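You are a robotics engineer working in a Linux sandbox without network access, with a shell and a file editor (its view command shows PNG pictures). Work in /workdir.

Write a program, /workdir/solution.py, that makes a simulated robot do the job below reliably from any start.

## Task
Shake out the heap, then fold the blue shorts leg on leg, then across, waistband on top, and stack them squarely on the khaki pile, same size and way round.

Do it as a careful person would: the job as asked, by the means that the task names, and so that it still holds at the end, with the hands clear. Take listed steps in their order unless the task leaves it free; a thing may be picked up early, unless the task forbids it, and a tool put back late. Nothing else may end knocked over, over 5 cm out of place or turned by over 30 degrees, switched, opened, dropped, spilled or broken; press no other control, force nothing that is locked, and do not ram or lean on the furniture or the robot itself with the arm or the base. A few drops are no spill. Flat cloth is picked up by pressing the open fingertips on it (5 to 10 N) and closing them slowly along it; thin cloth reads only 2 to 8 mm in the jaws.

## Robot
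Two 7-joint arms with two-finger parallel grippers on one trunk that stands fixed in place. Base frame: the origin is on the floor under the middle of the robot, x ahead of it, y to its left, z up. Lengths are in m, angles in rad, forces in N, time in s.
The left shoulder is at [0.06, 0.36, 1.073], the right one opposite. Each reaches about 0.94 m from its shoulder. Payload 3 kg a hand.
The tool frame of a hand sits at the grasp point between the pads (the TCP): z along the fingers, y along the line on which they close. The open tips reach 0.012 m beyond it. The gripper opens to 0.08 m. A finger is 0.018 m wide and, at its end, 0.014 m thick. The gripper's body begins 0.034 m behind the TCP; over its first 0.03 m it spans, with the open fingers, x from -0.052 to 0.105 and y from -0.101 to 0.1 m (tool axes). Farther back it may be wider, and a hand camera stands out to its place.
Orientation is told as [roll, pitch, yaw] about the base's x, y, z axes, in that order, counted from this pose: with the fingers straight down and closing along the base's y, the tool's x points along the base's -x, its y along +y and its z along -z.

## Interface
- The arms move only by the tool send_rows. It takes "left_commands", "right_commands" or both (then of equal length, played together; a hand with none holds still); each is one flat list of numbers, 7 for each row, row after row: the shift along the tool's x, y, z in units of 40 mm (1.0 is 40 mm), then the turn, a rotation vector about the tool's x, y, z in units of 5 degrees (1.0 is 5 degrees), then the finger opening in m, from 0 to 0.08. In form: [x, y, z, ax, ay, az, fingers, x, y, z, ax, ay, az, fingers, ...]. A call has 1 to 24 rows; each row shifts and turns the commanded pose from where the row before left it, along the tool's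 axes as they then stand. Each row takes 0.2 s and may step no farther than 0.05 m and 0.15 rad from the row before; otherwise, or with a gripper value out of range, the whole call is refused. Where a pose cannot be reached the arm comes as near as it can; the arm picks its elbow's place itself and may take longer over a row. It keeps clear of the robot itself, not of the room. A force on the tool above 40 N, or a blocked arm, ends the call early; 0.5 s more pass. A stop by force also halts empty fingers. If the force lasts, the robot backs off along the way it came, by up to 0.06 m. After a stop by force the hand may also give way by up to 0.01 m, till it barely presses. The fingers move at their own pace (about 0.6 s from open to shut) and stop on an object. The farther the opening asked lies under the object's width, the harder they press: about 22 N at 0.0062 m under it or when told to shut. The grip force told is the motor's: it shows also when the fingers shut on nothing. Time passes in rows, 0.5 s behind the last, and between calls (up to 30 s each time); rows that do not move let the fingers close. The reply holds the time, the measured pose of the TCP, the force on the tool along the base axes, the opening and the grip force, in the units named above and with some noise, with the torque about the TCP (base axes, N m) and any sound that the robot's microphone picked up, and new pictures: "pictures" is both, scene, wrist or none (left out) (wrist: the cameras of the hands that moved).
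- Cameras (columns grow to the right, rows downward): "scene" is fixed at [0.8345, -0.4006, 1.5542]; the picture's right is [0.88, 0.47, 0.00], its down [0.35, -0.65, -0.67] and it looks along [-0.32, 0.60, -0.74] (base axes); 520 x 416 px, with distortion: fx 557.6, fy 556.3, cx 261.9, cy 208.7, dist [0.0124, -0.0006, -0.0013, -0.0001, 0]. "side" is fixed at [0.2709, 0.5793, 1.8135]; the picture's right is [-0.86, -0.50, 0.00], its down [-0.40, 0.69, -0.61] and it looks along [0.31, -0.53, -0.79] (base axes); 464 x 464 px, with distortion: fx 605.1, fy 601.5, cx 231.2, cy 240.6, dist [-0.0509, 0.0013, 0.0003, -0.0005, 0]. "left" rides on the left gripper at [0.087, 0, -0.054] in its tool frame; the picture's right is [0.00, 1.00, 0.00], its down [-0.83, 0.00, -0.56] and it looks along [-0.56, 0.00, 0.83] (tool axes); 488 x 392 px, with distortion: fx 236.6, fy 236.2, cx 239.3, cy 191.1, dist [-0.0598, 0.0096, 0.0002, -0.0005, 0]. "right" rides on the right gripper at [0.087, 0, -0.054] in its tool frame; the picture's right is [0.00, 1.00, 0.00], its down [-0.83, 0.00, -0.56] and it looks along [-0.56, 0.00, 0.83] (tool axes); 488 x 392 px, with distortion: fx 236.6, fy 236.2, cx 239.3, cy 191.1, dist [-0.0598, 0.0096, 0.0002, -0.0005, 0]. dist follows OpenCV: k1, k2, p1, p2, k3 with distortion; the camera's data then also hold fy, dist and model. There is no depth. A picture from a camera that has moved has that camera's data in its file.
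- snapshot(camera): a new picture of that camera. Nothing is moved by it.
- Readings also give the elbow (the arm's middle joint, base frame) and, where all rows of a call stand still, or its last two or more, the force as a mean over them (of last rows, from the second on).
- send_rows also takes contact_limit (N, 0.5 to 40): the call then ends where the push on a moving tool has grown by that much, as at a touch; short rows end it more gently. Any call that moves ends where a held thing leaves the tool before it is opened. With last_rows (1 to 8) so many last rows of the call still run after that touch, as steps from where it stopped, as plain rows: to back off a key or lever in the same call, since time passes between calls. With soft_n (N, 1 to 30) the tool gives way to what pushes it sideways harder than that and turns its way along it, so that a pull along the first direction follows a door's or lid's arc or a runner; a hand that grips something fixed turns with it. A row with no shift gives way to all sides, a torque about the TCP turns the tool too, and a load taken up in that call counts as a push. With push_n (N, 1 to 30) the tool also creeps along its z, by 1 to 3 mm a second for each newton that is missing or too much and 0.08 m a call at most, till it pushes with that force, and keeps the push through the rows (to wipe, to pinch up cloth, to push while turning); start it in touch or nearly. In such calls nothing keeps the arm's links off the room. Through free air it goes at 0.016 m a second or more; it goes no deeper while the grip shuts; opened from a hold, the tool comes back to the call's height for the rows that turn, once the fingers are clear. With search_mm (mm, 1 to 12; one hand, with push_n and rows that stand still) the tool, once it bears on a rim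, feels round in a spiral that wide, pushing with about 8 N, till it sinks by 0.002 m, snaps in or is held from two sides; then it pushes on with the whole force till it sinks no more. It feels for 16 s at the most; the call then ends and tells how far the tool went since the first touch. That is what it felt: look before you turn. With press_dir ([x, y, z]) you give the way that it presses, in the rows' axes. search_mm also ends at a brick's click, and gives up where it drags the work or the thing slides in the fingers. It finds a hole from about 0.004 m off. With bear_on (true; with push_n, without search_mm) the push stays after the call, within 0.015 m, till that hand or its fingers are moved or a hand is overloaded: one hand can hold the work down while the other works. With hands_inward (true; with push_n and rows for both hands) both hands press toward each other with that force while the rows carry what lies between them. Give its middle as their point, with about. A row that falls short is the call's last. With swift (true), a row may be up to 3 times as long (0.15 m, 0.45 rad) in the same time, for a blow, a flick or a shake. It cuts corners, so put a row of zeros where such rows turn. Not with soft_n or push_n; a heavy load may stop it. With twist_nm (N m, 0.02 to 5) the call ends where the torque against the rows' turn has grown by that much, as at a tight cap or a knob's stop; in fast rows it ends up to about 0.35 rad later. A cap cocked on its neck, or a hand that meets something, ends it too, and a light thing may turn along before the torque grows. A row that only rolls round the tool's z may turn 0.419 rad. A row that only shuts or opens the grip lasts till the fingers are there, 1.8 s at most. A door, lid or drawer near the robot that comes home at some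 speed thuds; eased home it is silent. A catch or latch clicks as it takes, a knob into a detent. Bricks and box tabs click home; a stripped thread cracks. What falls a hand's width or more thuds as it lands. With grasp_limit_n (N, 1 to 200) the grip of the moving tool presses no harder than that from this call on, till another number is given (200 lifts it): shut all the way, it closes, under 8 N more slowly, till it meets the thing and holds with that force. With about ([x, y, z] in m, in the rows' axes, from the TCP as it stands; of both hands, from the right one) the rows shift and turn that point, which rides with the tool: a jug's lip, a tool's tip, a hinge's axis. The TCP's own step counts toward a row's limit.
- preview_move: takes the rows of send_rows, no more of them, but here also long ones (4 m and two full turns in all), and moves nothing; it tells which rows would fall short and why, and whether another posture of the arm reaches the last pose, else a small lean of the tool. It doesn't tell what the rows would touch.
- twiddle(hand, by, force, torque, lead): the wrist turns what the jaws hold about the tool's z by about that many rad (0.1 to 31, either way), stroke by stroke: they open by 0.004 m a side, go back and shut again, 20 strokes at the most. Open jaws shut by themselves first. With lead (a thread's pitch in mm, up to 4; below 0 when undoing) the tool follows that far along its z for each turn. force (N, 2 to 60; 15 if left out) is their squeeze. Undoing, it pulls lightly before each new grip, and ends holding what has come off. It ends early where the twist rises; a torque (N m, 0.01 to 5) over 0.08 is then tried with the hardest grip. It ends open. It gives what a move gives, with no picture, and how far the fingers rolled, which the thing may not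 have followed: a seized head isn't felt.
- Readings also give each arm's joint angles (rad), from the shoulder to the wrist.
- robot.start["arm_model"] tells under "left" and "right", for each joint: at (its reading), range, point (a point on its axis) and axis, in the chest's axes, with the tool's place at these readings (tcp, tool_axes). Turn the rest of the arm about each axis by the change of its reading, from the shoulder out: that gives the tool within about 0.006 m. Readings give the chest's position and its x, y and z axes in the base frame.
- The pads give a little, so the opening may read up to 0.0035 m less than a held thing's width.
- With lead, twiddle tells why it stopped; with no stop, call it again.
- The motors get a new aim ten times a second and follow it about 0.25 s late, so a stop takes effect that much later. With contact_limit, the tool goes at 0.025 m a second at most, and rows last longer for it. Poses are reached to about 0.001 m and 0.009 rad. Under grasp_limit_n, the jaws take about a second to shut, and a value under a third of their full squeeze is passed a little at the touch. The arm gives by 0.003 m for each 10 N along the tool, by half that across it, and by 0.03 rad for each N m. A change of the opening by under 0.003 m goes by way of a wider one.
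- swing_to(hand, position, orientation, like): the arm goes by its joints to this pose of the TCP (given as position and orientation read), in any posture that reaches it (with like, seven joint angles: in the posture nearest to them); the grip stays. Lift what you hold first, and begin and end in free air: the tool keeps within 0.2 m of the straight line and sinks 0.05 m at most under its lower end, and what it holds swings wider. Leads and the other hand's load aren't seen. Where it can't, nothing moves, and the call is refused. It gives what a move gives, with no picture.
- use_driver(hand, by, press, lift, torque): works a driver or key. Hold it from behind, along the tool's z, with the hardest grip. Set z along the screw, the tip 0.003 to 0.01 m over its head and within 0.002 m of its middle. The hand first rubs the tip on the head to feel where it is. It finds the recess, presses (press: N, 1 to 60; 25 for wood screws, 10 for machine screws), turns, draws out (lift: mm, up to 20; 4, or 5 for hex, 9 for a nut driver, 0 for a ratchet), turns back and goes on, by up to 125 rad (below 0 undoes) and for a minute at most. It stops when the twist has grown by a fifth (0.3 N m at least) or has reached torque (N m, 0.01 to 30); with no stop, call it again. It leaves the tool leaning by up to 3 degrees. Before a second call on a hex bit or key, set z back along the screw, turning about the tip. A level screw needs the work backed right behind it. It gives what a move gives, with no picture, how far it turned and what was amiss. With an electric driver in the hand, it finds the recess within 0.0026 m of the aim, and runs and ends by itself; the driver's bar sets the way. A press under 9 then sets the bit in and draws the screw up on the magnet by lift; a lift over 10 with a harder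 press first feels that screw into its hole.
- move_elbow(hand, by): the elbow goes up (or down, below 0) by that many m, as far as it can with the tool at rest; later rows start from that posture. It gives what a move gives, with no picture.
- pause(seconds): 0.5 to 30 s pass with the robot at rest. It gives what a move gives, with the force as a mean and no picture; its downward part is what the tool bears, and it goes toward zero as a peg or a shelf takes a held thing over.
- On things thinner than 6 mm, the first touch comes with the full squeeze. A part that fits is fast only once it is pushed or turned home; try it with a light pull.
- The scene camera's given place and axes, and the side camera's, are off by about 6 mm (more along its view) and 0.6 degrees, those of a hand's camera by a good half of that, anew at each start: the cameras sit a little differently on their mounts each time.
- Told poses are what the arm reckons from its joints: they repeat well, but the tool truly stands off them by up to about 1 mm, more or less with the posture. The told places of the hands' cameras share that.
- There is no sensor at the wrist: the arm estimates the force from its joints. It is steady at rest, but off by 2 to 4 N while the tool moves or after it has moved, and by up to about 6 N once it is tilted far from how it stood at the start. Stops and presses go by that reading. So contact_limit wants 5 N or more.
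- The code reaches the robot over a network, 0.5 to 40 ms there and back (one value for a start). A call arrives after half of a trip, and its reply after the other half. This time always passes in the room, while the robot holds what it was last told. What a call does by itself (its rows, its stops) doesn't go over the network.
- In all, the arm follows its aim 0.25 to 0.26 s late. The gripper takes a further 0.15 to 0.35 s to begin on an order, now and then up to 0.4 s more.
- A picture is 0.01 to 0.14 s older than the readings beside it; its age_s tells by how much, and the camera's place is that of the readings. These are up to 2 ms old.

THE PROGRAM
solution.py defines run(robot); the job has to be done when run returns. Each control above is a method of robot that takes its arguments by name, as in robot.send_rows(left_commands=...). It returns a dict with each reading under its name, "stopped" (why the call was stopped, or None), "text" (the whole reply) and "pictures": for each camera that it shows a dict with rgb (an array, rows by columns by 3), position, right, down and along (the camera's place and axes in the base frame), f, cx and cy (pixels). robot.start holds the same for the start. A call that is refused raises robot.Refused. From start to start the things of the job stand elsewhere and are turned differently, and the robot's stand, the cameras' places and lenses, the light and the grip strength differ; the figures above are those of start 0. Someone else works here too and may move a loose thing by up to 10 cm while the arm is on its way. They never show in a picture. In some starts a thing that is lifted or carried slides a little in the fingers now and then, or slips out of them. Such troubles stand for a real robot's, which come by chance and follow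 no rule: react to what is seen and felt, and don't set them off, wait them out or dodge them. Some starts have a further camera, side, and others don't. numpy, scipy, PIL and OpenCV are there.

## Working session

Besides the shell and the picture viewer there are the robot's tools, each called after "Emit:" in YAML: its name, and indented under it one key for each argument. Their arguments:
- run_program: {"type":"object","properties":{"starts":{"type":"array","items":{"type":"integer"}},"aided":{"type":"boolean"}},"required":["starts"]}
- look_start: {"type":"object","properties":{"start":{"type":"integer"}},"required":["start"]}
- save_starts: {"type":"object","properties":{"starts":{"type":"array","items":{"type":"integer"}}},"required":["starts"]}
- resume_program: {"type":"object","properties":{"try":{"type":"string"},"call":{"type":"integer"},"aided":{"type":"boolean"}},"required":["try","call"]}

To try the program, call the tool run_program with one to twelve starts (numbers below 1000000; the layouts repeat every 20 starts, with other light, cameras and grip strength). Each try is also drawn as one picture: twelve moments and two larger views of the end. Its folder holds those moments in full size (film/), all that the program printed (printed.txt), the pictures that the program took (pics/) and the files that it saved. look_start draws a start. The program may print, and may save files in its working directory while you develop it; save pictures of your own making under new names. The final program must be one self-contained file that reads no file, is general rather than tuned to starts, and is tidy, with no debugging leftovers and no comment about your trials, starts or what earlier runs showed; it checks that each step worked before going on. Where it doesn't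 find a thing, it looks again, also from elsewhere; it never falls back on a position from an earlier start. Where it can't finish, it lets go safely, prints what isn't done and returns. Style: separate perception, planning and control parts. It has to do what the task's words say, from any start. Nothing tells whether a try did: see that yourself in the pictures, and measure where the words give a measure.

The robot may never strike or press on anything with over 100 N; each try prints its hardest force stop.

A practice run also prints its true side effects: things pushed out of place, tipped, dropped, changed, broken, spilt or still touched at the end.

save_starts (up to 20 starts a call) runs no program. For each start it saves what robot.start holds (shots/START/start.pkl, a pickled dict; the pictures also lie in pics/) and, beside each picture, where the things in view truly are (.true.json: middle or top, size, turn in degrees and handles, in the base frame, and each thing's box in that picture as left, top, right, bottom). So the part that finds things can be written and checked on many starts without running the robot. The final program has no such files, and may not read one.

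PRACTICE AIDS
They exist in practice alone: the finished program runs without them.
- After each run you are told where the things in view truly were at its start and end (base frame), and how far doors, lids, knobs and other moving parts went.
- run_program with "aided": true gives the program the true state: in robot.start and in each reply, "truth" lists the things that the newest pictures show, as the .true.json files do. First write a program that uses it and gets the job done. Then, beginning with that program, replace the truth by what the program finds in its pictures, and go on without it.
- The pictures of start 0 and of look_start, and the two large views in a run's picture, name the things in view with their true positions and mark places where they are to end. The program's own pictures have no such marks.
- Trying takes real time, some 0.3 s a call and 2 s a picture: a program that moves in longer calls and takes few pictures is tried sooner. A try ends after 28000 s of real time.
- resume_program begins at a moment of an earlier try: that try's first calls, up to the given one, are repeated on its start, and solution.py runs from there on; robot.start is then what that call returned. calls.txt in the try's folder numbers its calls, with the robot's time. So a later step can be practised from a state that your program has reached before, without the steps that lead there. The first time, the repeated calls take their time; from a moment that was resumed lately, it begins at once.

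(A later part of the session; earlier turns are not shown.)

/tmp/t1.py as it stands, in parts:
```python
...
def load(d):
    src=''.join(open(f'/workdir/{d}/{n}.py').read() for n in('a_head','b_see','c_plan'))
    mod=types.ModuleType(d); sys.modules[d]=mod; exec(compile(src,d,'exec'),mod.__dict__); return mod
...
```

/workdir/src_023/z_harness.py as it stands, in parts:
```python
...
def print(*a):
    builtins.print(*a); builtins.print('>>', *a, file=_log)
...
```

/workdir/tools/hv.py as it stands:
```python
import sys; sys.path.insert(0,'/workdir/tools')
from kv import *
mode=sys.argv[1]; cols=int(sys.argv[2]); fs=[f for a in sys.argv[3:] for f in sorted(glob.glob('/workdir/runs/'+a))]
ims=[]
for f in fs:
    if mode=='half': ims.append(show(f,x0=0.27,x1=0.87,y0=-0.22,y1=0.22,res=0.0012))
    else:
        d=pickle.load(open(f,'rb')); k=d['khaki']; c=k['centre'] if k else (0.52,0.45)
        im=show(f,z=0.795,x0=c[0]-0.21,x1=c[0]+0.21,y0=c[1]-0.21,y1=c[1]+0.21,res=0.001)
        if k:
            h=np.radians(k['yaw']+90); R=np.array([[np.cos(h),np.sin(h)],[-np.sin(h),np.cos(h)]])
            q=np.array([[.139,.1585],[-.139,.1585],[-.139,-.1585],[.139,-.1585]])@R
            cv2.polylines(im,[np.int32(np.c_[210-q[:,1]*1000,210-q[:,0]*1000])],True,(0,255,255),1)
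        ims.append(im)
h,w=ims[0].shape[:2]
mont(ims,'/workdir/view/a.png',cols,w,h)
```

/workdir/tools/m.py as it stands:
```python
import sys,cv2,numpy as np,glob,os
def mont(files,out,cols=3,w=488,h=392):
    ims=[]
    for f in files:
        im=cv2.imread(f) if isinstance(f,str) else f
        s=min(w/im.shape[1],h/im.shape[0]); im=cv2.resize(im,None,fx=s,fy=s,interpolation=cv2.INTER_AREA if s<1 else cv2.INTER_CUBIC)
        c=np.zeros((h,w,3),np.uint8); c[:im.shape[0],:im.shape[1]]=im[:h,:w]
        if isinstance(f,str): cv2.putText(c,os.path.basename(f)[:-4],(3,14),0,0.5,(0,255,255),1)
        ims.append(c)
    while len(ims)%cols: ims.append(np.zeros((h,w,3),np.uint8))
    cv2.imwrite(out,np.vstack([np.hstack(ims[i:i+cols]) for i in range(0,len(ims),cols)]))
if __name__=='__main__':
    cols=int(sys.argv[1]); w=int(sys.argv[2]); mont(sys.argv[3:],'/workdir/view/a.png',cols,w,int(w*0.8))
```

Emit:
run_program:
  starts: [54,55,56,57,58,59,60,61,62,63,64,65]
  aided: true

```text
start 54: the program ran to its end; ended at 291 s after 112 calls; force stops 1, the hardest at 40 N; side effects: none; picture: runs/023_start54/film.png
truly, at the start (base frame, m): blue work shorts middle [0.557, 0.116, 0.781], its own corners (two of the hem, then the upper outer ends) [[0.603, 0.096, 0.752], [0.589, 0.225, 0.751], [0.473, 0.235, 0.755], [0.457, 0.079, 0.752]], the middle of its top edge [0.53, 0.192, 0.751], 19% lying open; folded khaki shorts middle [0.546, 0.58, 0.774], turned -89.0 degrees; folded khaki shorts middle [0.538, 0.577, 0.758], turned -92.0 degrees
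truly, at the end (base frame, m): blue work shorts middle [0.532, 0.597, 0.795], its own corners (two of the hem, then the upper outer ends) [[0.608, 0.432, 0.789], [0.556, 0.463, 0.783], [0.661, 0.556, 0.79], [0.637, 0.551, 0.816]], the middle of its top edge [0.674, 0.728, 0.788], 29% lying open; folded khaki shorts middle [0.547, 0.574, 0.774], turned -90.0 degrees; folded khaki shorts middle [0.539, 0.568, 0.758], turned -92.0 degrees
step pick_up 2
step shake_out 11
step spread_by_hems 74
step spread_by_waistband 104
step spread_by_hems 138
step spread_by_waistband 165
step fold_legs 201
step fetch_pile 234
step fold_across 246
step check_stack 272
Far, left, near and right edge beyond the pile's, in mm: [-10.  -3.  -0. -16.]
step return_pile 275
step return_pile 290
Done: the shorts lie folded on the khaki pile.

start 55: the program ran to its end; ended at 334 s after 139 calls; force stops 1, the hardest at 40 N; side effects: none; picture: runs/023_start55/film.png
truly, at the start (base frame, m): blue work shorts middle [0.553, 0.124, 0.781], its own corners (two of the hem, then the upper outer ends) [[0.506, 0.144, 0.752], [0.521, 0.015, 0.751], [0.637, 0.006, 0.755], [0.652, 0.162, 0.752]], the middle of its top edge [0.58, 0.049, 0.752], 19% lying open
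truly, at the end (base frame, m): blue work shorts middle [0.58, -0.032, 0.779], its own corners (two of the hem, then the upper outer ends) [[0.6, -0.137, 0.755], [0.636, -0.074, 0.751], [0.485, 0.038, 0.757], [0.547, 0.051, 0.766]], the middle of its top edge [0.437, 0.032, 0.765], 18% lying open; folded khaki shorts middle [0.515, 0.582, 0.774], turned -82.0 degrees; folded khaki shorts middle [0.519, 0.582, 0.758], turned -85.0 degrees
step pick_up 2
step shake_out 11
step spread_by_hems 98
step spread_by_waistband 133
step spread_by_waistband 177
step fold_legs 208
step fetch_pile 231
step fold_across 245
step check_stack 264
Far, left, near and right edge beyond the pile's, in mm: [ 19.  -6.  -3. -20.]
The pack does not match the pile.
step move_aside 269
step move_aside 288
step return_pile 313
step pick_up 332
Giving up: dev stop.
step return_pile 332
Not done: the shorts do not lie neatly folded on the khaki pile.

start 56: the program ran to its end; ended at 231 s after 89 calls; force stops 0; side effects: none; picture: runs/023_start56/film.png
truly, at the start (base frame, m): blue work shorts middle [0.553, 0.124, 0.781], its own corners (two of the hem, then the upper outer ends) [[0.506, 0.144, 0.752], [0.521, 0.015, 0.751], [0.637, 0.006, 0.755], [0.652, 0.162, 0.752]], the middle of its top edge [0.58, 0.049, 0.752], 19% lying open
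truly, at the end (base frame, m): blue work shorts middle [0.505, 0.589, 0.792], its own corners (two of the hem, then the upper outer ends) [[0.57, 0.445, 0.784], [0.597, 0.434, 0.814], [0.652, 0.557, 0.799], [0.652, 0.548, 0.793]], the middle of its top edge [0.645, 0.728, 0.806], 30% lying open; folded khaki shorts middle [0.527, 0.581, 0.774], turned -87.0 degrees; folded khaki shorts middle [0.519, 0.574, 0.758], turned -90.0 degrees
step pick_up 2
step shake_out 12
step spread_by_hems 68
step spread_by_waistband 101
step fold_legs 142
step fetch_pile 170
step fold_across 183
step check_stack 207
Far, left, near and right edge beyond the pile's, in mm: [-12. -15.   2.  -9.]
step return_pile 217
step return_pile 230
Done: the shorts lie folded on the khaki pile.

start 57: the program ran to its end; ended at 298 s after 116 calls; force stops 1, the hardest at 40 N; side effects: none; picture: runs/023_start57/film.png
truly, at the start (base frame, m): blue work shorts middle [0.553, 0.125, 0.781], its own corners (two of the hem, then the upper outer ends) [[0.506, 0.145, 0.752], [0.521, 0.015, 0.751], [0.637, 0.006, 0.755], [0.652, 0.162, 0.752]], the middle of its top edge [0.58, 0.049, 0.752], 19% lying open; folded khaki shorts middle [0.494, 0.557, 0.774], turned -93.0 degrees; folded khaki shorts middle [0.485, 0.559, 0.758], turned -95.0 degrees
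truly, at the end (base frame, m): blue work shorts middle [0.476, 0.575, 0.793], its own corners (two of the hem, then the upper outer ends) [[0.56, 0.429, 0.794], [0.518, 0.405, 0.784], [0.622, 0.513, 0.801], [0.62, 0.529, 0.8]], the middle of its top edge [0.626, 0.695, 0.797], 30% lying open; folded khaki shorts middle [0.492, 0.551, 0.774], turned -94.0 degrees; folded khaki shorts middle [0.483, 0.553, 0.758], turned -97.0 degrees
step pick_up 2
step shake_out 12
Setback: the hanging shorts are not in view.
step shake_out 20
Setback: the hanging shorts are not in view.
step shake_out 30
Setback: the hanging shorts are not in view.
step pick_up 54
step shake_out 68
step spread_by_hems 146
step spread_by_waistband 180
step fold_legs 212
step fetch_pile 240
step fold_across 255
step check_stack 283
Far, left, near and right edge beyond the pile's, in mm: [ -5.  -5.   5. -14.]
step return_pile 285
step return_pile 297
Done: the shorts lie folded on the khaki pile.

start 58: the program ran to its end; ended at 285 s after 107 calls; force stops 0; side effects: none; picture: runs/023_start58/film.png
truly, at the start (base frame, m): blue work shorts middle [0.553, 0.125, 0.781], its own corners (two of the hem, then the upper outer ends) [[0.506, 0.145, 0.752], [0.521, 0.015, 0.751], [0.637, 0.006, 0.755], [0.652, 0.162, 0.752]], the middle of its top edge [0.58, 0.049, 0.752], 19% lying open
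truly, at the end (base frame, m): blue work shorts middle [0.531, 0.594, 0.792], its own corners (two of the hem, then the upper outer ends) [[0.606, 0.485, 0.783], [0.645, 0.448, 0.788], [0.684, 0.589, 0.799], [0.681, 0.584, 0.804]], the middle of its top edge [0.645, 0.754, 0.807], 31% lying open; folded khaki shorts middle [0.549, 0.589, 0.774], turned -76.0 degrees; folded khaki shorts middle [0.542, 0.594, 0.758], turned -79.0 degrees
step pick_up 2
step shake_out 16
step spread_by_hems 127
step spread_by_waistband 162
step fold_legs 197
step fetch_pile 224
step fold_across 240
step check_stack 265
Far, left, near and right edge beyond the pile's, in mm: [ -5. -15.   3.   0.]
step return_pile 268
step return_pile 282
Done: the shorts lie folded on the khaki pile.

start 59: the program ran to its end; ended at 293 s after 116 calls; force stops 1, the hardest at 40 N; side effects: none; picture: runs/023_start59/film.png
truly, at the start (base frame, m): blue work shorts middle [0.557, 0.116, 0.781], its own corners (two of the hem, then the upper outer ends) [[0.603, 0.096, 0.752], [0.589, 0.225, 0.751], [0.473, 0.235, 0.755], [0.457, 0.079, 0.752]], the middle of its top edge [0.53, 0.192, 0.751], 19% lying open; folded khaki shorts middle [0.536, 0.547, 0.774], turned -102.0 degrees; folded khaki shorts middle [0.534, 0.557, 0.758], turned -105.0 degrees
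truly, at the end (base frame, m): blue work shorts middle [0.61, -0.002, 0.78], its own corners (two of the hem, then the upper outer ends) [[0.688, 0.02, 0.753], [0.543, -0.125, 0.771], [0.605, 0.065, 0.826], [0.624, 0.147, 0.765]], the middle of its top edge [0.682, 0.089, 0.758], 21% lying open; folded khaki shorts middle [0.535, 0.538, 0.774], turned -101.0 degrees; folded khaki shorts middle [0.532, 0.546, 0.758], turned -104.0 degrees
step pick_up 2
step shake_out 14
step spread_by_hems 72
step spread_by_waistband 99
step spread_by_waistband 133
step fold_legs 167
step fetch_pile 198
step fold_across 213
step check_stack 240
Far, left, near and right edge beyond the pile's, in mm: [-10. -14.   4. -12.]
The pack does not match the pile.
step move_aside 246
step return_pile 274
step pick_up 290
Giving up: dev stop.
step return_pile 290
Not done: the shorts do not lie neatly folded on the khaki pile.

start 60: the program ran to its end; ended at 232 s after 87 calls; force stops 0; side effects: none; picture: runs/023_start60/film.png
truly, at the start (base frame, m): blue work shorts middle [0.557, 0.116, 0.781], its own corners (two of the hem, then the upper outer ends) [[0.603, 0.096, 0.752], [0.589, 0.225, 0.751], [0.473, 0.235, 0.755], [0.457, 0.079, 0.752]], the middle of its top edge [0.53, 0.192, 0.751], 19% lying open
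truly, at the end (base frame, m): blue work shorts middle [0.503, 0.596, 0.793], its own corners (two of the hem, then the upper outer ends) [[0.559, 0.45, 0.799], [0.517, 0.456, 0.783], [0.652, 0.556, 0.813], [0.65, 0.539, 0.809]], the middle of its top edge [0.656, 0.714, 0.792], 30% lying open; folded khaki shorts middle [0.521, 0.581, 0.774], turned -98.0 degrees; folded khaki shorts middle [0.515, 0.586, 0.758], turned -100.0 degrees
step pick_up 2
step shake_out 16
step spread_by_waistband 80
step spread_by_waistband 117
step fold_legs 148
step fetch_pile 182
step fold_across 194
step check_stack 216
Far, left, near and right edge beyond the pile's, in mm: [ -3.  -8.   6. -11.]
step return_pile 219
step return_pile 231
Done: the shorts lie folded on the khaki pile.

start 61: the program ran to its end; ended at 256 s after 100 calls; force stops 0; side effects: none; picture: runs/023_start61/film.png
truly, at the start (base frame, m): blue work shorts middle [0.553, 0.124, 0.781], its own corners (two of the hem, then the upper outer ends) [[0.506, 0.144, 0.752], [0.521, 0.015, 0.751], [0.637, 0.006, 0.755], [0.652, 0.162, 0.752]], the middle of its top edge [0.58, 0.049, 0.752], 19% lying open; folded khaki shorts middle [0.524, 0.546, 0.774], turned -92.0 degrees
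truly, at the end (base frame, m): blue work shorts middle [0.503, 0.563, 0.792], its own corners (two of the hem, then the upper outer ends) [[0.539, 0.406, 0.796], [0.577, 0.388, 0.792], [0.656, 0.512, 0.798], [0.642, 0.518, 0.806]], the middle of its top edge [0.653, 0.685, 0.807], 30% lying open; folded khaki shorts middle [0.524, 0.542, 0.774], turned -92.0 degrees; folded khaki shorts middle [0.515, 0.541, 0.758], turned -95.0 degrees
step pick_up 2
step shake_out 11
step spread_by_hems 67
step spread_by_waistband 103
step spread_by_waistband 138
step fold_legs 165
step fetch_pile 199
step fold_across 212
step check_stack 235
Far, left, near and right edge beyond the pile's, in mm: [-13.  -7.   9. -10.]
step return_pile 244
step return_pile 255
Done: the shorts lie folded on the khaki pile.

start 62: the program ran to its end; ended at 227 s after 89 calls; force stops 1, the hardest at 40 N; side effects: none; picture: runs/023_start62/film.png
truly, at the start (base frame, m): blue work shorts middle [0.557, 0.116, 0.781], its own corners (two of the hem, then the upper outer ends) [[0.603, 0.096, 0.752], [0.589, 0.225, 0.751], [0.473, 0.235, 0.755], [0.457, 0.079, 0.752]], the middle of its top edge [0.53, 0.192, 0.751], 19% lying open
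truly, at the end (base frame, m): blue work shorts middle [0.493, 0.597, 0.792], its own corners (two of the hem, then the upper outer ends) [[0.563, 0.431, 0.791], [0.526, 0.437, 0.788], [0.639, 0.539, 0.802], [0.657, 0.565, 0.794]], the middle of its top edge [0.648, 0.722, 0.801], 32% lying open; folded khaki shorts middle [0.508, 0.586, 0.774], turned -91.0 degrees; folded khaki shorts middle [0.5, 0.583, 0.758], turned -93.0 degrees
step pick_up 2
step shake_out 15
step spread_by_hems 80
step spread_by_waistband 110
step fold_legs 141
step fetch_pile 172
step fold_across 185
step check_stack 210
Far, left, near and right edge beyond the pile's, in mm: [ 10. -12.   5.  -2.]
step return_pile 213
step return_pile 225
Done: the shorts lie folded on the khaki pile.

start 63: the program ran to its end; ended at 219 s after 87 calls; force stops 0; side effects: none; picture: runs/023_start63/film.png
truly, at the start (base frame, m): blue work shorts middle [0.557, 0.116, 0.781], its own corners (two of the hem, then the upper outer ends) [[0.603, 0.096, 0.752], [0.589, 0.225, 0.751], [0.473, 0.235, 0.755], [0.457, 0.079, 0.752]], the middle of its top edge [0.53, 0.192, 0.751], 19% lying open; folded khaki shorts middle [0.525, 0.595, 0.774], turned -88.0 degrees
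truly, at the end (base frame, m): blue work shorts middle [0.505, 0.598, 0.792], its own corners (two of the hem, then the upper outer ends) [[0.587, 0.424, 0.79], [0.533, 0.459, 0.783], [0.654, 0.566, 0.815], [0.66, 0.581, 0.8]], the middle of its top edge [0.637, 0.744, 0.787], 31% lying open; folded khaki shorts middle [0.523, 0.588, 0.774], turned -88.0 degrees; folded khaki shorts middle [0.515, 0.586, 0.758], turned -90.0 degrees
step pick_up 2
step shake_out 10
step spread_by_hems 67
step spread_by_waistband 97
step fold_legs 137
step fetch_pile 160
step fold_across 175
step check_stack 199
Far, left, near and right edge beyond the pile's, in mm: [-4. -5.  6. 11.]
step return_pile 202
step return_pile 217
Done: the shorts lie folded on the khaki pile.

start 64: the program ran to its end; ended at 181 s after 76 calls; force stops 0; side effects: none; picture: runs/023_start64/film.png
truly, at the start (base frame, m): blue work shorts middle [0.557, 0.116, 0.781], its own corners (two of the hem, then the upper outer ends) [[0.603, 0.096, 0.752], [0.589, 0.225, 0.751], [0.473, 0.234, 0.755], [0.458, 0.078, 0.752]], the middle of its top edge [0.53, 0.191, 0.751], 19% lying open; folded khaki shorts middle [0.508, 0.549, 0.774], turned -88.0 degrees; folded khaki shorts middle [0.5, 0.547, 0.758], turned -90.0 degrees
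truly, at the end (base frame, m): blue work shorts middle [0.503, 0.559, 0.792], its own corners (two of the hem, then the upper outer ends) [[0.565, 0.408, 0.8], [0.514, 0.427, 0.783], [0.652, 0.494, 0.804], [0.66, 0.524, 0.785]], the middle of its top edge [0.66, 0.674, 0.806], 31% lying open; folded khaki shorts middle [0.512, 0.542, 0.774], turned -91.0 degrees; folded khaki shorts middle [0.504, 0.54, 0.758], turned -94.0 degrees
step pick_up 2
step shake_out 12
step spread_by_waistband 70
step fold_legs 103
step fetch_pile 127
step fold_across 143
step check_stack 163
Far, left, near and right edge beyond the pile's, in mm: [  8. -10.  -3. -12.]
step return_pile 166
step return_pile 179
Done: the shorts lie folded on the khaki pile.

start 65: the program ran to its end; ended at 236 s after 89 calls; force stops 1, the hardest at 40 N; side effects: none; picture: runs/023_start65/film.png
truly, at the start (base frame, m): blue work shorts middle [0.557, 0.116, 0.781], its own corners (two of the hem, then the upper outer ends) [[0.603, 0.096, 0.752], [0.589, 0.225, 0.751], [0.473, 0.235, 0.755], [0.457, 0.079, 0.752]], the middle of its top edge [0.53, 0.192, 0.751], 19% lying open; folded khaki shorts middle [0.517, 0.543, 0.774], turned -89.0 degrees; folded khaki shorts middle [0.509, 0.54, 0.758], turned -92.0 degrees
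truly, at the end (base frame, m): blue work shorts middle [0.5, 0.546, 0.792], its own corners (two of the hem, then the upper outer ends) [[0.579, 0.384, 0.791], [0.53, 0.402, 0.783], [0.643, 0.493, 0.804], [0.655, 0.507, 0.796]], the middle of its top edge [0.651, 0.677, 0.794], 31% lying open; folded khaki shorts middle [0.517, 0.536, 0.774], turned -91.0 degrees; folded khaki shorts middle [0.509, 0.534, 0.758], turned -94.0 degrees
step pick_up 2
step shake_out 16
step spread_by_hems 79
step spread_by_waistband 118
step fold_legs 155
step fetch_pile 179
step fold_across 193
step check_stack 220
Far, left, near and right edge beyond the pile's, in mm: [ -7. -13.   4.  -9.]
step return_pile 223
step return_pile 235
Done: the shorts lie folded on the khaki pile.
```

```bash
cd /workdir; ls runs/023_start54 runs/023_start55; python tools/hv.py pack 4 '023_*/k*checkstack*'; cp view/a.png view/b.png; for r in runs/023_*; do echo "== $r"; grep -E -B3 "^    \|.*(stop|force|thud|left the)" $r/log.txt | grep -E "^#|\||STEP" | cut -c1-250; done | head -120
```

```text
runs/023_start54:
calls.txt
film
film.png
k01_assessHEAP.pkl
k02_shakeout.pkl
k03_shakeout.pkl
k04_assessLAID.pkl
k05_assessLAID.pkl
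k06_assessFLAT.pkl
k07_assessLAID.pkl
k08_assessFLAT.pkl
k09_assessHALF.pkl
k10_assessHALF.pkl
k11_checkstack.pkl
k12_returnpile.pkl
log.txt
pics
printed.txt
solution.py

runs/023_start55:
calls.txt
film
film.png
k01_assessHEAP.pkl
k02_shakeout.pkl
k03_shakeout.pkl
k04_shakeout.pkl
k05_shakeout.pkl
k06_assessLAID.pkl
k07_assessLAID.pkl
k08_assessFLAT.pkl
k09_assessFLAT.pkl
k10_assessHALF.pkl
k11_assessHALF.pkl
k12_checkstack.pkl
k13_assessHALF.pkl
k14_assessHEAP.pkl
k15_assessHEAP.pkl
k16_returnpile.pkl
k17_assessHEAP.pkl
log.txt
pics
printed.txt
solution.py
== runs/023_start54
#6 send 1r real 27 t 7.3 L[0.4205, 0.6008, 1.0998] g0.08 F[-0.5, 1.0, 0.0] R[0.5319, 0.025, 0.7668] g0.06 F[1.2, -1.4, 4.3]
    | stopped in row 1 (right hand): the force on the tool changed by as much as was asked; the commanded pose now lies on the row's line, as far along as the tool got
#30 send 8r real 60 t 85.8 L[0.796, 0.4405, 0.7617] g0.0036 F[-2.5, 0.7, 3.8] R[0.3811, -0.0088, 0.7653] g0.0038 F[1.6, -1.8, 3.6]
    | stopped in row 8 (left hand): the force on the tool passed its limit at 40 N (the readings are from after the stop); the commanded pose is now the measured one
#69 send 1r real 8 t 185.9 L[0.422, 0.2964, 1.2685] g0.006 F[0.6, 0.6, -2.3] R[0.4234, -0.0239, 1.2706] g0.006 F[3.4, 0.7, 1.3]
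    | stopped in row 1 (right hand): the force on the tool changed by as much as was asked; the commanded pose now lies on the row's line, as far along as the tool got
#97 send 8r real 35 t 255.1 L[0.5572, 0.1059, 0.7675] g0.0104 F[-0.6, -0.5, 3.6] R[0.5394, -0.0758, 0.7701] g0.008 F[1.5, 1.4, 5.5]
    | stopped in row 7 (left hand): the held thing left the tool; the commanded pose is now the measured one
== runs/023_start55
#57 send 1r real 11 t 151.9 L[0.4235, 0.3033, 1.2693] g0.0106 F[0.1, -2.4, -2.0] R[0.4225, -0.0314, 1.269] g0.0041 F[-2.0, 3.3, -1.9]
    | stopped in row 1 (right hand): the force on the tool changed by as much as was asked; the commanded pose now lies on the row's line, as far along as the tool got
#70 send 1r real 8 t 193.1 L[0.4214, 0.2965, 1.2701] g0.0029 F[-1.5, 1.4, -2.6] R[0.4206, -0.0242, 1.2672] g0.0082 F[-1.8, 0.8, -1.7]
    | stopped in row 1 (right hand): the force on the tool changed by as much as was asked; the commanded pose now lies on the row's line, as far along as the tool got
#109 send 1r real 10 t 275.8 L[0.6985, 0.5343, 0.7623] g0.0595 F[-1.6, 2.4, -0.7] R[0.4232, -0.3404, 1.0988] g0.0799 F[0.2, 2.3, -0.6]
    | stopped in row 1 (left hand): the force on the tool changed by as much as was asked; the commanded pose now lies on the row's line, as far along as the tool got
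#110 send 8r real 14 t 277.1 L[0.6989, 0.5349, 0.7624] g0.0533 F[-3.0, 1.3, 1.3] R[0.4232, -0.3404, 1.0987] g0.0799 F[-1.6, 0.1, -1.1]
    | stopped in row 3 (left hand): the force on the tool passed its limit at 40 N (the readings are from after the stop); the commanded pose is now the measured one
#113 send 24r real 14 t 281.8 L[0.6775, 0.5351, 0.8675] g0.0 F[-2.5, 0.6, 2.6] R[0.4211, -0.3401, 1.0998] g0.0799 F[-2.9, 1.3, 0.4]
    | stopped in row 4 (left hand): the held thing left the tool; the commanded pose is now the measured one
#120 send 2r real 11 t 294.1 L[0.6468, 0.4996, 0.8024] g0.0451 F[0.1, 2.9, -1.8] R[0.4233, -0.3417, 1.0988] g0.0799 F[-0.4, 0.5, -1.0]
    | stopped in row 1 (left hand): the force on the tool changed by as much as was asked; the commanded pose now lies on the row's line, as far along as the tool got
== runs/023_start56
#6 send 1r real 42 t 8.7 L[0.5751, 0.2111, 0.7666] g0.0601 F[1.9, -0.3, 4.2] R[0.4206, -0.3399, 1.1] g0.08 F[0.2, -1.3, -0.4]
    | stopped in row 1 (left hand): the force on the tool changed by as much as was asked; the commanded pose now lies on the row's line, as far along as the tool got
== runs/023_start57
#6 send 1r real 30 t 8.9 L[0.5756, 0.2118, 0.7679] g0.0599 F[-0.2, -0.7, 1.1] R[0.4197, -0.3402, 1.1] g0.0799 F[0.0, -0.8, 1.5]
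    | stopped in row 1 (left hand): the force on the tool changed by as much as was asked; the commanded pose now lies on the row's line, as far along as the tool got
#57 send 8r real 42 t 157.0 L[0.8009, 0.4311, 0.7621] g0.0367 F[-1.2, 1.4, 2.3] R[0.3734, -0.0397, 0.7653] g0.0205 F[-0.5, 0.3, 4.5]
    | stopped in row 5 (left hand): the force on the tool passed its limit at 40 N (the readings are from after the stop); the commanded pose is now the measured one
#72 send 1r real 8 t 196.9 L[0.4177, 0.3032, 1.2699] g0.003 F[0.3, -4.2, -1.5] R[0.4201, -0.0336, 1.2675] g0.0062 F[0.2, 2.3, -1.8]
    | stopped in row 1 (left hand): the force on the tool changed by as much as was asked; the commanded pose now lies on the row's line, as far along as the tool got
#101 send 8r real 26 t 264.1 L[0.5409, 0.0841, 0.768] g0.0243 F[0.1, 1.7, 5.8] R[0.5263, -0.1038, 0.7684] g0.0254 F[0.6, -1.0, 3.8]
    | stopped in row 6 (left hand): the held thing left the tool; the commanded pose is now the measured one
== runs/023_start58
#6 send 1r real 27 t 7.6 L[0.5837, 0.2104, 0.7678] g0.06 F[0.5, 0.3, 2.8] R[0.4195, -0.3402, 1.1] g0.0802 F[2.0, 1.4, 2.1]
    | stopped in row 1 (left hand): the force on the tool changed by as much as was asked; the commanded pose now lies on the row's line, as far along as the tool got
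#64 send 1r real 10 t 177.3 L[0.4244, 0.2991, 1.2691] g0.0046 F[0.3, -2.2, -0.6] R[0.4233, -0.0311, 1.2689] g0.0038 F[3.6, 4.4, -0.4]
    | stopped in row 1 (left hand): the force on the tool changed by as much as was asked; the commanded pose now lies on the row's line, as far along as the tool got
== runs/023_start59
#30 send 8r real 14 t 77.8 L[0.7911, 0.4258, 0.7622] g0.0403 F[-0.4, -0.6, -2.4] R[0.389, -0.0517, 0.7653] g0.0392 F[0.3, 0.7, 1.0]
    | stopped in row 4 (left hand): the force on the tool passed its limit at 40 N (the readings are from after the stop); the commanded pose is now the measured one
#45 send 1r real 8 t 116.6 L[0.4228, 0.273, 1.2696] g0.0038 F[0.3, -5.1, -1.8] R[0.4211, -0.0002, 1.2681] g0.0109 F[-0.8, 4.3, -2.0]
    | stopped in row 1 (right hand): the force on the tool changed by as much as was asked; the commanded pose now lies on the row's line, as far along as the tool got
#56 send 1r real 10 t 151.2 L[0.4215, 0.3045, 1.2689] g0.0028 F[-1.4, -3.4, -2.6] R[0.4185, -0.0306, 1.2663] g0.0042 F[-0.7, 3.5, -1.0]
    | stopped in row 1 (right hand): the force on the tool changed by as much as was asked; the commanded pose now lies on the row's line, as far along as the tool got
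#84 send 8r real 47 t 221.9 L[0.5189, 0.0822, 0.7676] g0.0168 F[-2.6, -0.1, 6.5] R[0.5317, -0.1113, 0.7688] g0.0109 F[-1.6, 1.6, 3.3]
    | stopped in row 7 (right hand): the held thing left the tool; the commanded pose is now the measured one
#97 send 2r real 9 t 251.7 L[0.6231, 0.52, 0.8015] g0.0451 F[-1.4, -2.2, 3.5] R[0.4203, -0.3419, 1.0997] g0.0801 F[-0.8, 0.1, 0.4]
    | stopped in row 1 (left hand): the force on the tool changed by as much as was asked; the commanded pose now lies on the row's line, as far along as the tool got
== runs/023_start60
#6 send 1r real 26 t 8.0 L[0.4212, 0.5993, 1.1009] g0.08 F[-1.8, -0.3, 0.4] R[0.5329, 0.0261, 0.7666] g0.06 F[0.8, 0.1, 0.3]
    | stopped in row 1 (right hand): the force on the tool changed by as much as was asked; the commanded pose now lies on the row's line, as far along as the tool got
#33 send 1r real 14 t 99.4 L[0.4197, 0.3004, 1.2683] g0.0028 F[0.0, -2.5, -1.7] R[0.4224, -0.0329, 1.2685] g0.0086 F[0.8, 2.6, -1.8]
    | stopped in row 1 (left hand): the force on the tool changed by as much as was asked; the commanded pose now lies on the row's line, as far along as the tool got
#44 send 1r real 10 t 130.4 L[0.4236, 0.2864, 1.2697] g0.0044 F[0.6, -1.6, -0.9] R[0.4209, -0.0149, 1.2684] g0.004 F[0.3, 3.6, -1.5]
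    | stopped in row 1 (right hand): the force on the tool changed by as much as was asked; the commanded pose now lies on the row's line, as far along as the tool got
#72 send 8r real 49 t 202.9 L[0.5419, 0.1127, 0.7668] g0.012 F[-1.0, 0.8, 1.5] R[0.5206, -0.0737, 0.7701] g0.0116 F[0.2, -1.6, 4.2]
    | stopped in row 7 (right hand): the held thing left the tool; the commanded pose is now the measured one
== runs/023_start61
#44 send 1r real 11 t 121.5 L[0.4196, 0.3062, 1.2698] g0.0081 F[1.9, -2.7, -1.6] R[0.4211, -0.0375, 1.2691] g0.003 F[1.0, 4.2, -3.0]
    | stopped in row 1 (left hand): the force on the tool changed by as much as was asked; the commanded pose now lies on the row's line, as far along as the tool got
#55 send 1r real 9 t 148.0 L[0.4224, 0.2938, 1.2699] g0.0054 F[0.5, -1.9, -1.4] R[0.4185, -0.0274, 1.2668] g0.003 F[0.5, 1.4, -2.7]
    | stopped in row 1 (right hand): the force on the tool changed by as much as was asked; the commanded pose now lies on the row's line, as far along as the tool got
#65 send 1r real 18 t 178.7 L[0.6986, 0.3439, 0.7668] g0.0381 F[0.3, 1.0, 0.5] R[0.3508, 0.411, 0.7661] g0.0397 F[1.5, -0.3, 2.0]
    | stopped in row 1 (right hand): the force on the tool changed by as much as was asked; the commanded pose now lies on the row's line, as far along as the tool got
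== runs/023_start62
#30 send 8r real 63 t 91.4 L[0.7925, 0.4266, 0.7624] g0.0094 F[0.8, 0.5, 1.0] R[0.3984, -0.0488, 0.7652] g0.0086 F[0.3, 0.4, 2.1]
    | stopped in row 7 (left hand): the force on the tool passed its limit at 40 N (the readings are from after the stop); the commanded pose is now the measured one
#42 send 8r real 39 t 119.7 L[0.4218, 0.3245, 0.7655] g0.014 F[1.0, 1.8, 2.8] R[0.3813, 0.0023, 0.7657] g0.0144 F[1.5, 0.7, 1.4]
    | stopped in row 6 (left hand): the held thing left the tool; the commanded pose is now the measured one
#46 send 1r real 12 t 126.9 L[0.4195, 0.3028, 1.2693] g0.0039 F[0.8, -2.8, -1.7] R[0.42, -0.0346, 1.269] g0.0082 F[2.2, 2.6, 0.0]
    | stopped in row 1 (left hand): the force on the tool changed by as much as was asked; the commanded pose now lies on the row's line, as far along as the tool got
#56 send 1r real 17 t 153.6 L[0.7102, 0.3446, 0.7657] g0.0382 F[1.3, 0.5, 0.1] R[0.3526, 0.4414, 0.7678] g0.0398 F[2.2, -0.4, 1.4]
    | stopped in row 1 (right hand): the force on the tool changed by as much as was asked; the commanded pose now lies on the row's line, as far along as the tool got
== runs/023_start63
#44 send 1r real 13 t 116.8 L[0.4219, 0.3029, 1.2691] g0.0027 F[0.3, -2.3, -1.1] R[0.4216, -0.0306, 1.2683] g0.0055 F[-0.8, -0.3, -3.2]
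    | stopped in row 1 (left hand): the force on the tool changed by as much as was asked; the commanded pose now lies on the row's line, as far along as the tool got
== runs/023_start64
== runs/023_start65
#30 send 8r real 70 t 90.6 L[0.7952, 0.4273, 0.7623] g0.02 F[0.7, 0.7, 0.2] R[0.3871, -0.0628, 0.7652] g0.0196 F[0.3, -0.5, 2.0]
    | stopped in row 6 (left hand): the force on the tool passed its limit at 40 N (the readings are from after the stop); the commanded pose is now the measured one
#74 send 8r real 48 t 202.3 L[0.5329, 0.0849, 0.7678] g0.0115 F[-0.9, 1.2, 2.1] R[0.5339, -0.1052, 0.7686] g0.0137 F[-0.7, -0.4, 4.2]
    | stopped in row 7 (left hand): the held thing left the tool; the commanded pose is now the measured one
```

View /workdir/view/b.png

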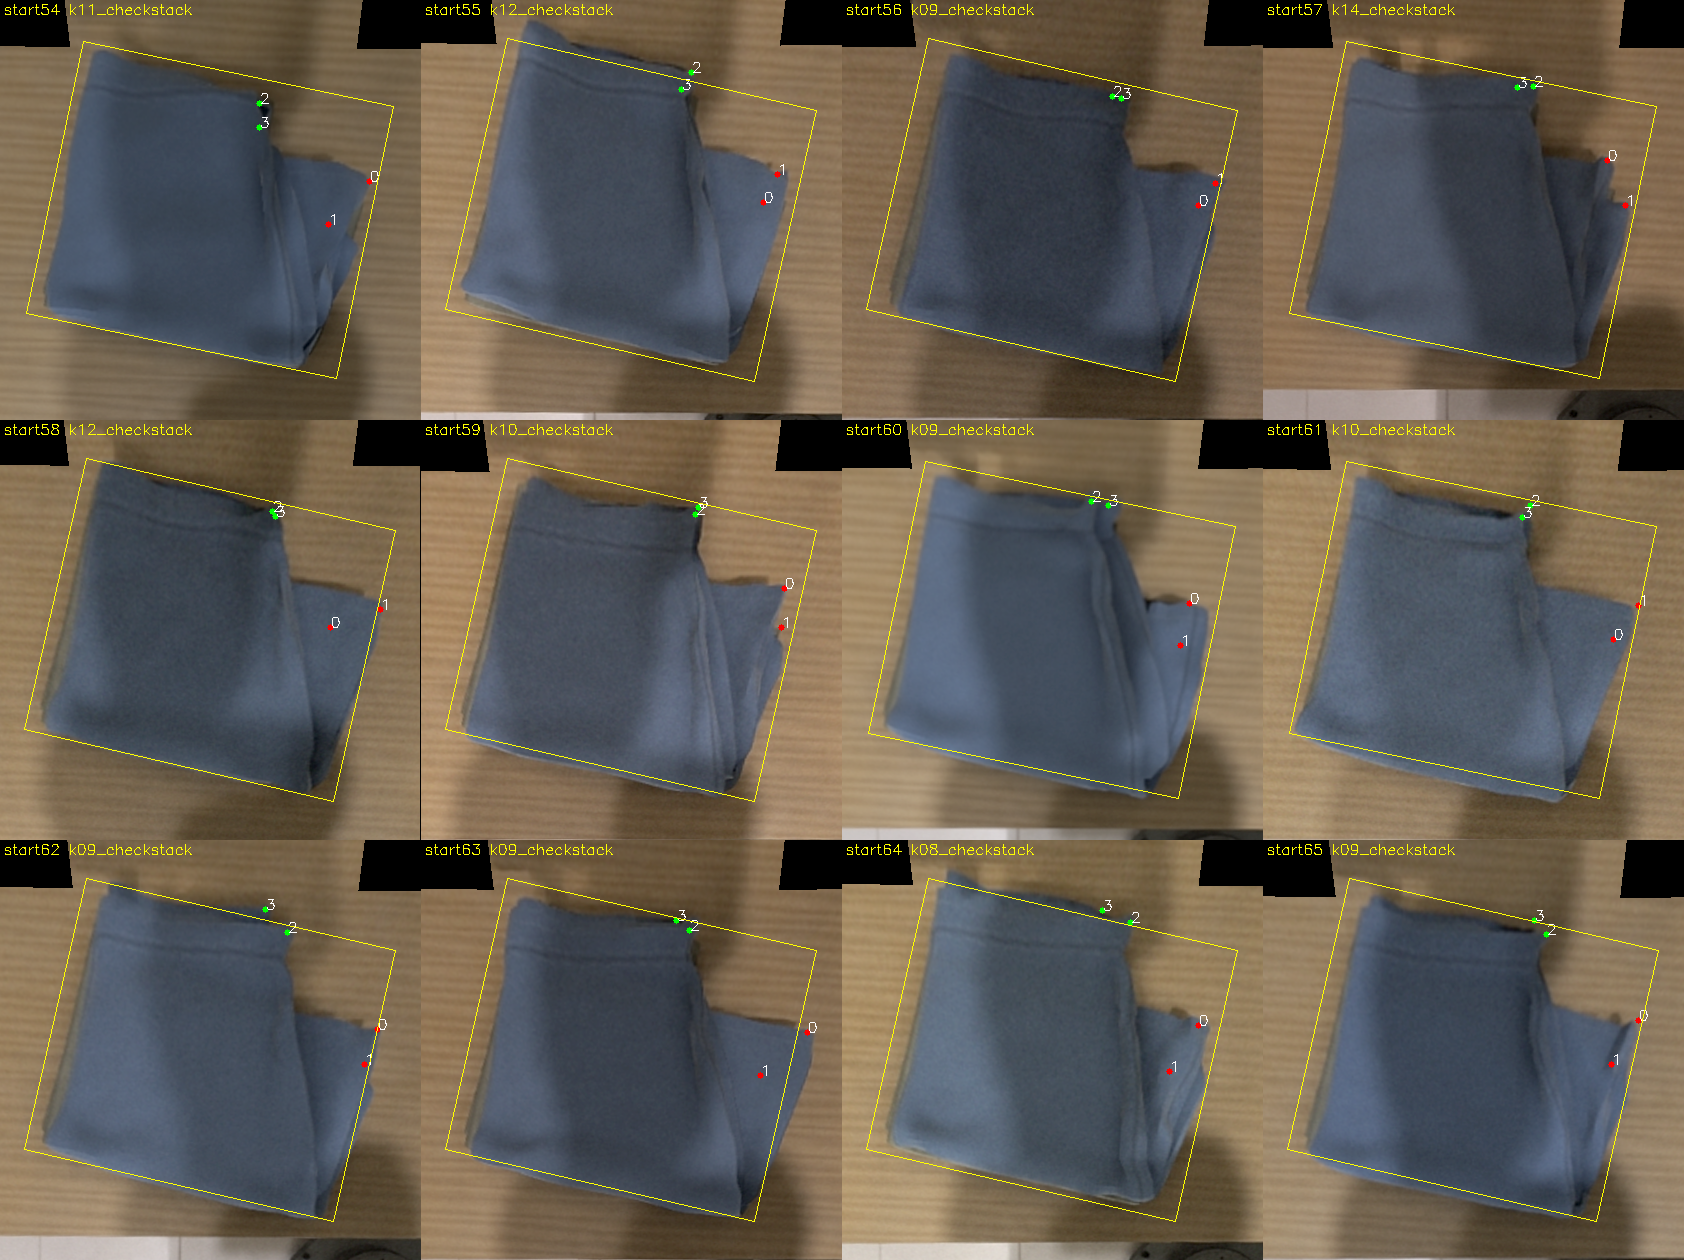

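```bash
cd /workdir; for s in 54 59 65; do awk '/^#28 /,/^#32 /' runs/023_start$s/log.txt | cut -c1-240; done; sed -n 29,32p runs/023_start59/calls.txt | cut -c1-600; python - <<'EOF'
import pickle
d=pickle.load(open('/workdir/runs/023_start59/k10_checkstack.pkl','rb')); print(d['truth']); print(d['khaki'])
EOF
python tools/kv.py 4 450 '023_start54/k04*' '023_start57/k1[01]*LAID*' '023_start59/k04*' '023_start62/k04*' '023_start65/k04*' '023_start56/k04*' '023_start61/k04*' '023_start63/k04*'
```

```text
29 76.1 s send_rows
30 77.8 s send_rows
31 80.3 s send_rows
32 81.3 s send_rows
{'name': 'blue work shorts', 'centre': [0.498, 0.443, 0.792], 'corners': [[0.359, 0.327, 0.792], [0.555, 0.277, 0.795], [0.671, 0.535, 0.795], [0.407, 0.589, 0.797]], 'top_z': 0.822, 'own_corners': [[0.555, 0.277, 0.795], [0.516, 0.28, 0.784], [0.629, 0.366, 0.819], [0.636, 0.363, 0.797]], 'lies_open': 0.3, 'neck': [0.671, 0.535, 0.795]}
{'name': 'folded khaki shorts', 'centre': [0.513, 0.43, 0.774], 'size': [0.317, 0.278, 0.016], 'yaw': -103.0, 'tilt': 0, 'foot_top_z': [0.766, 0.782]}
```

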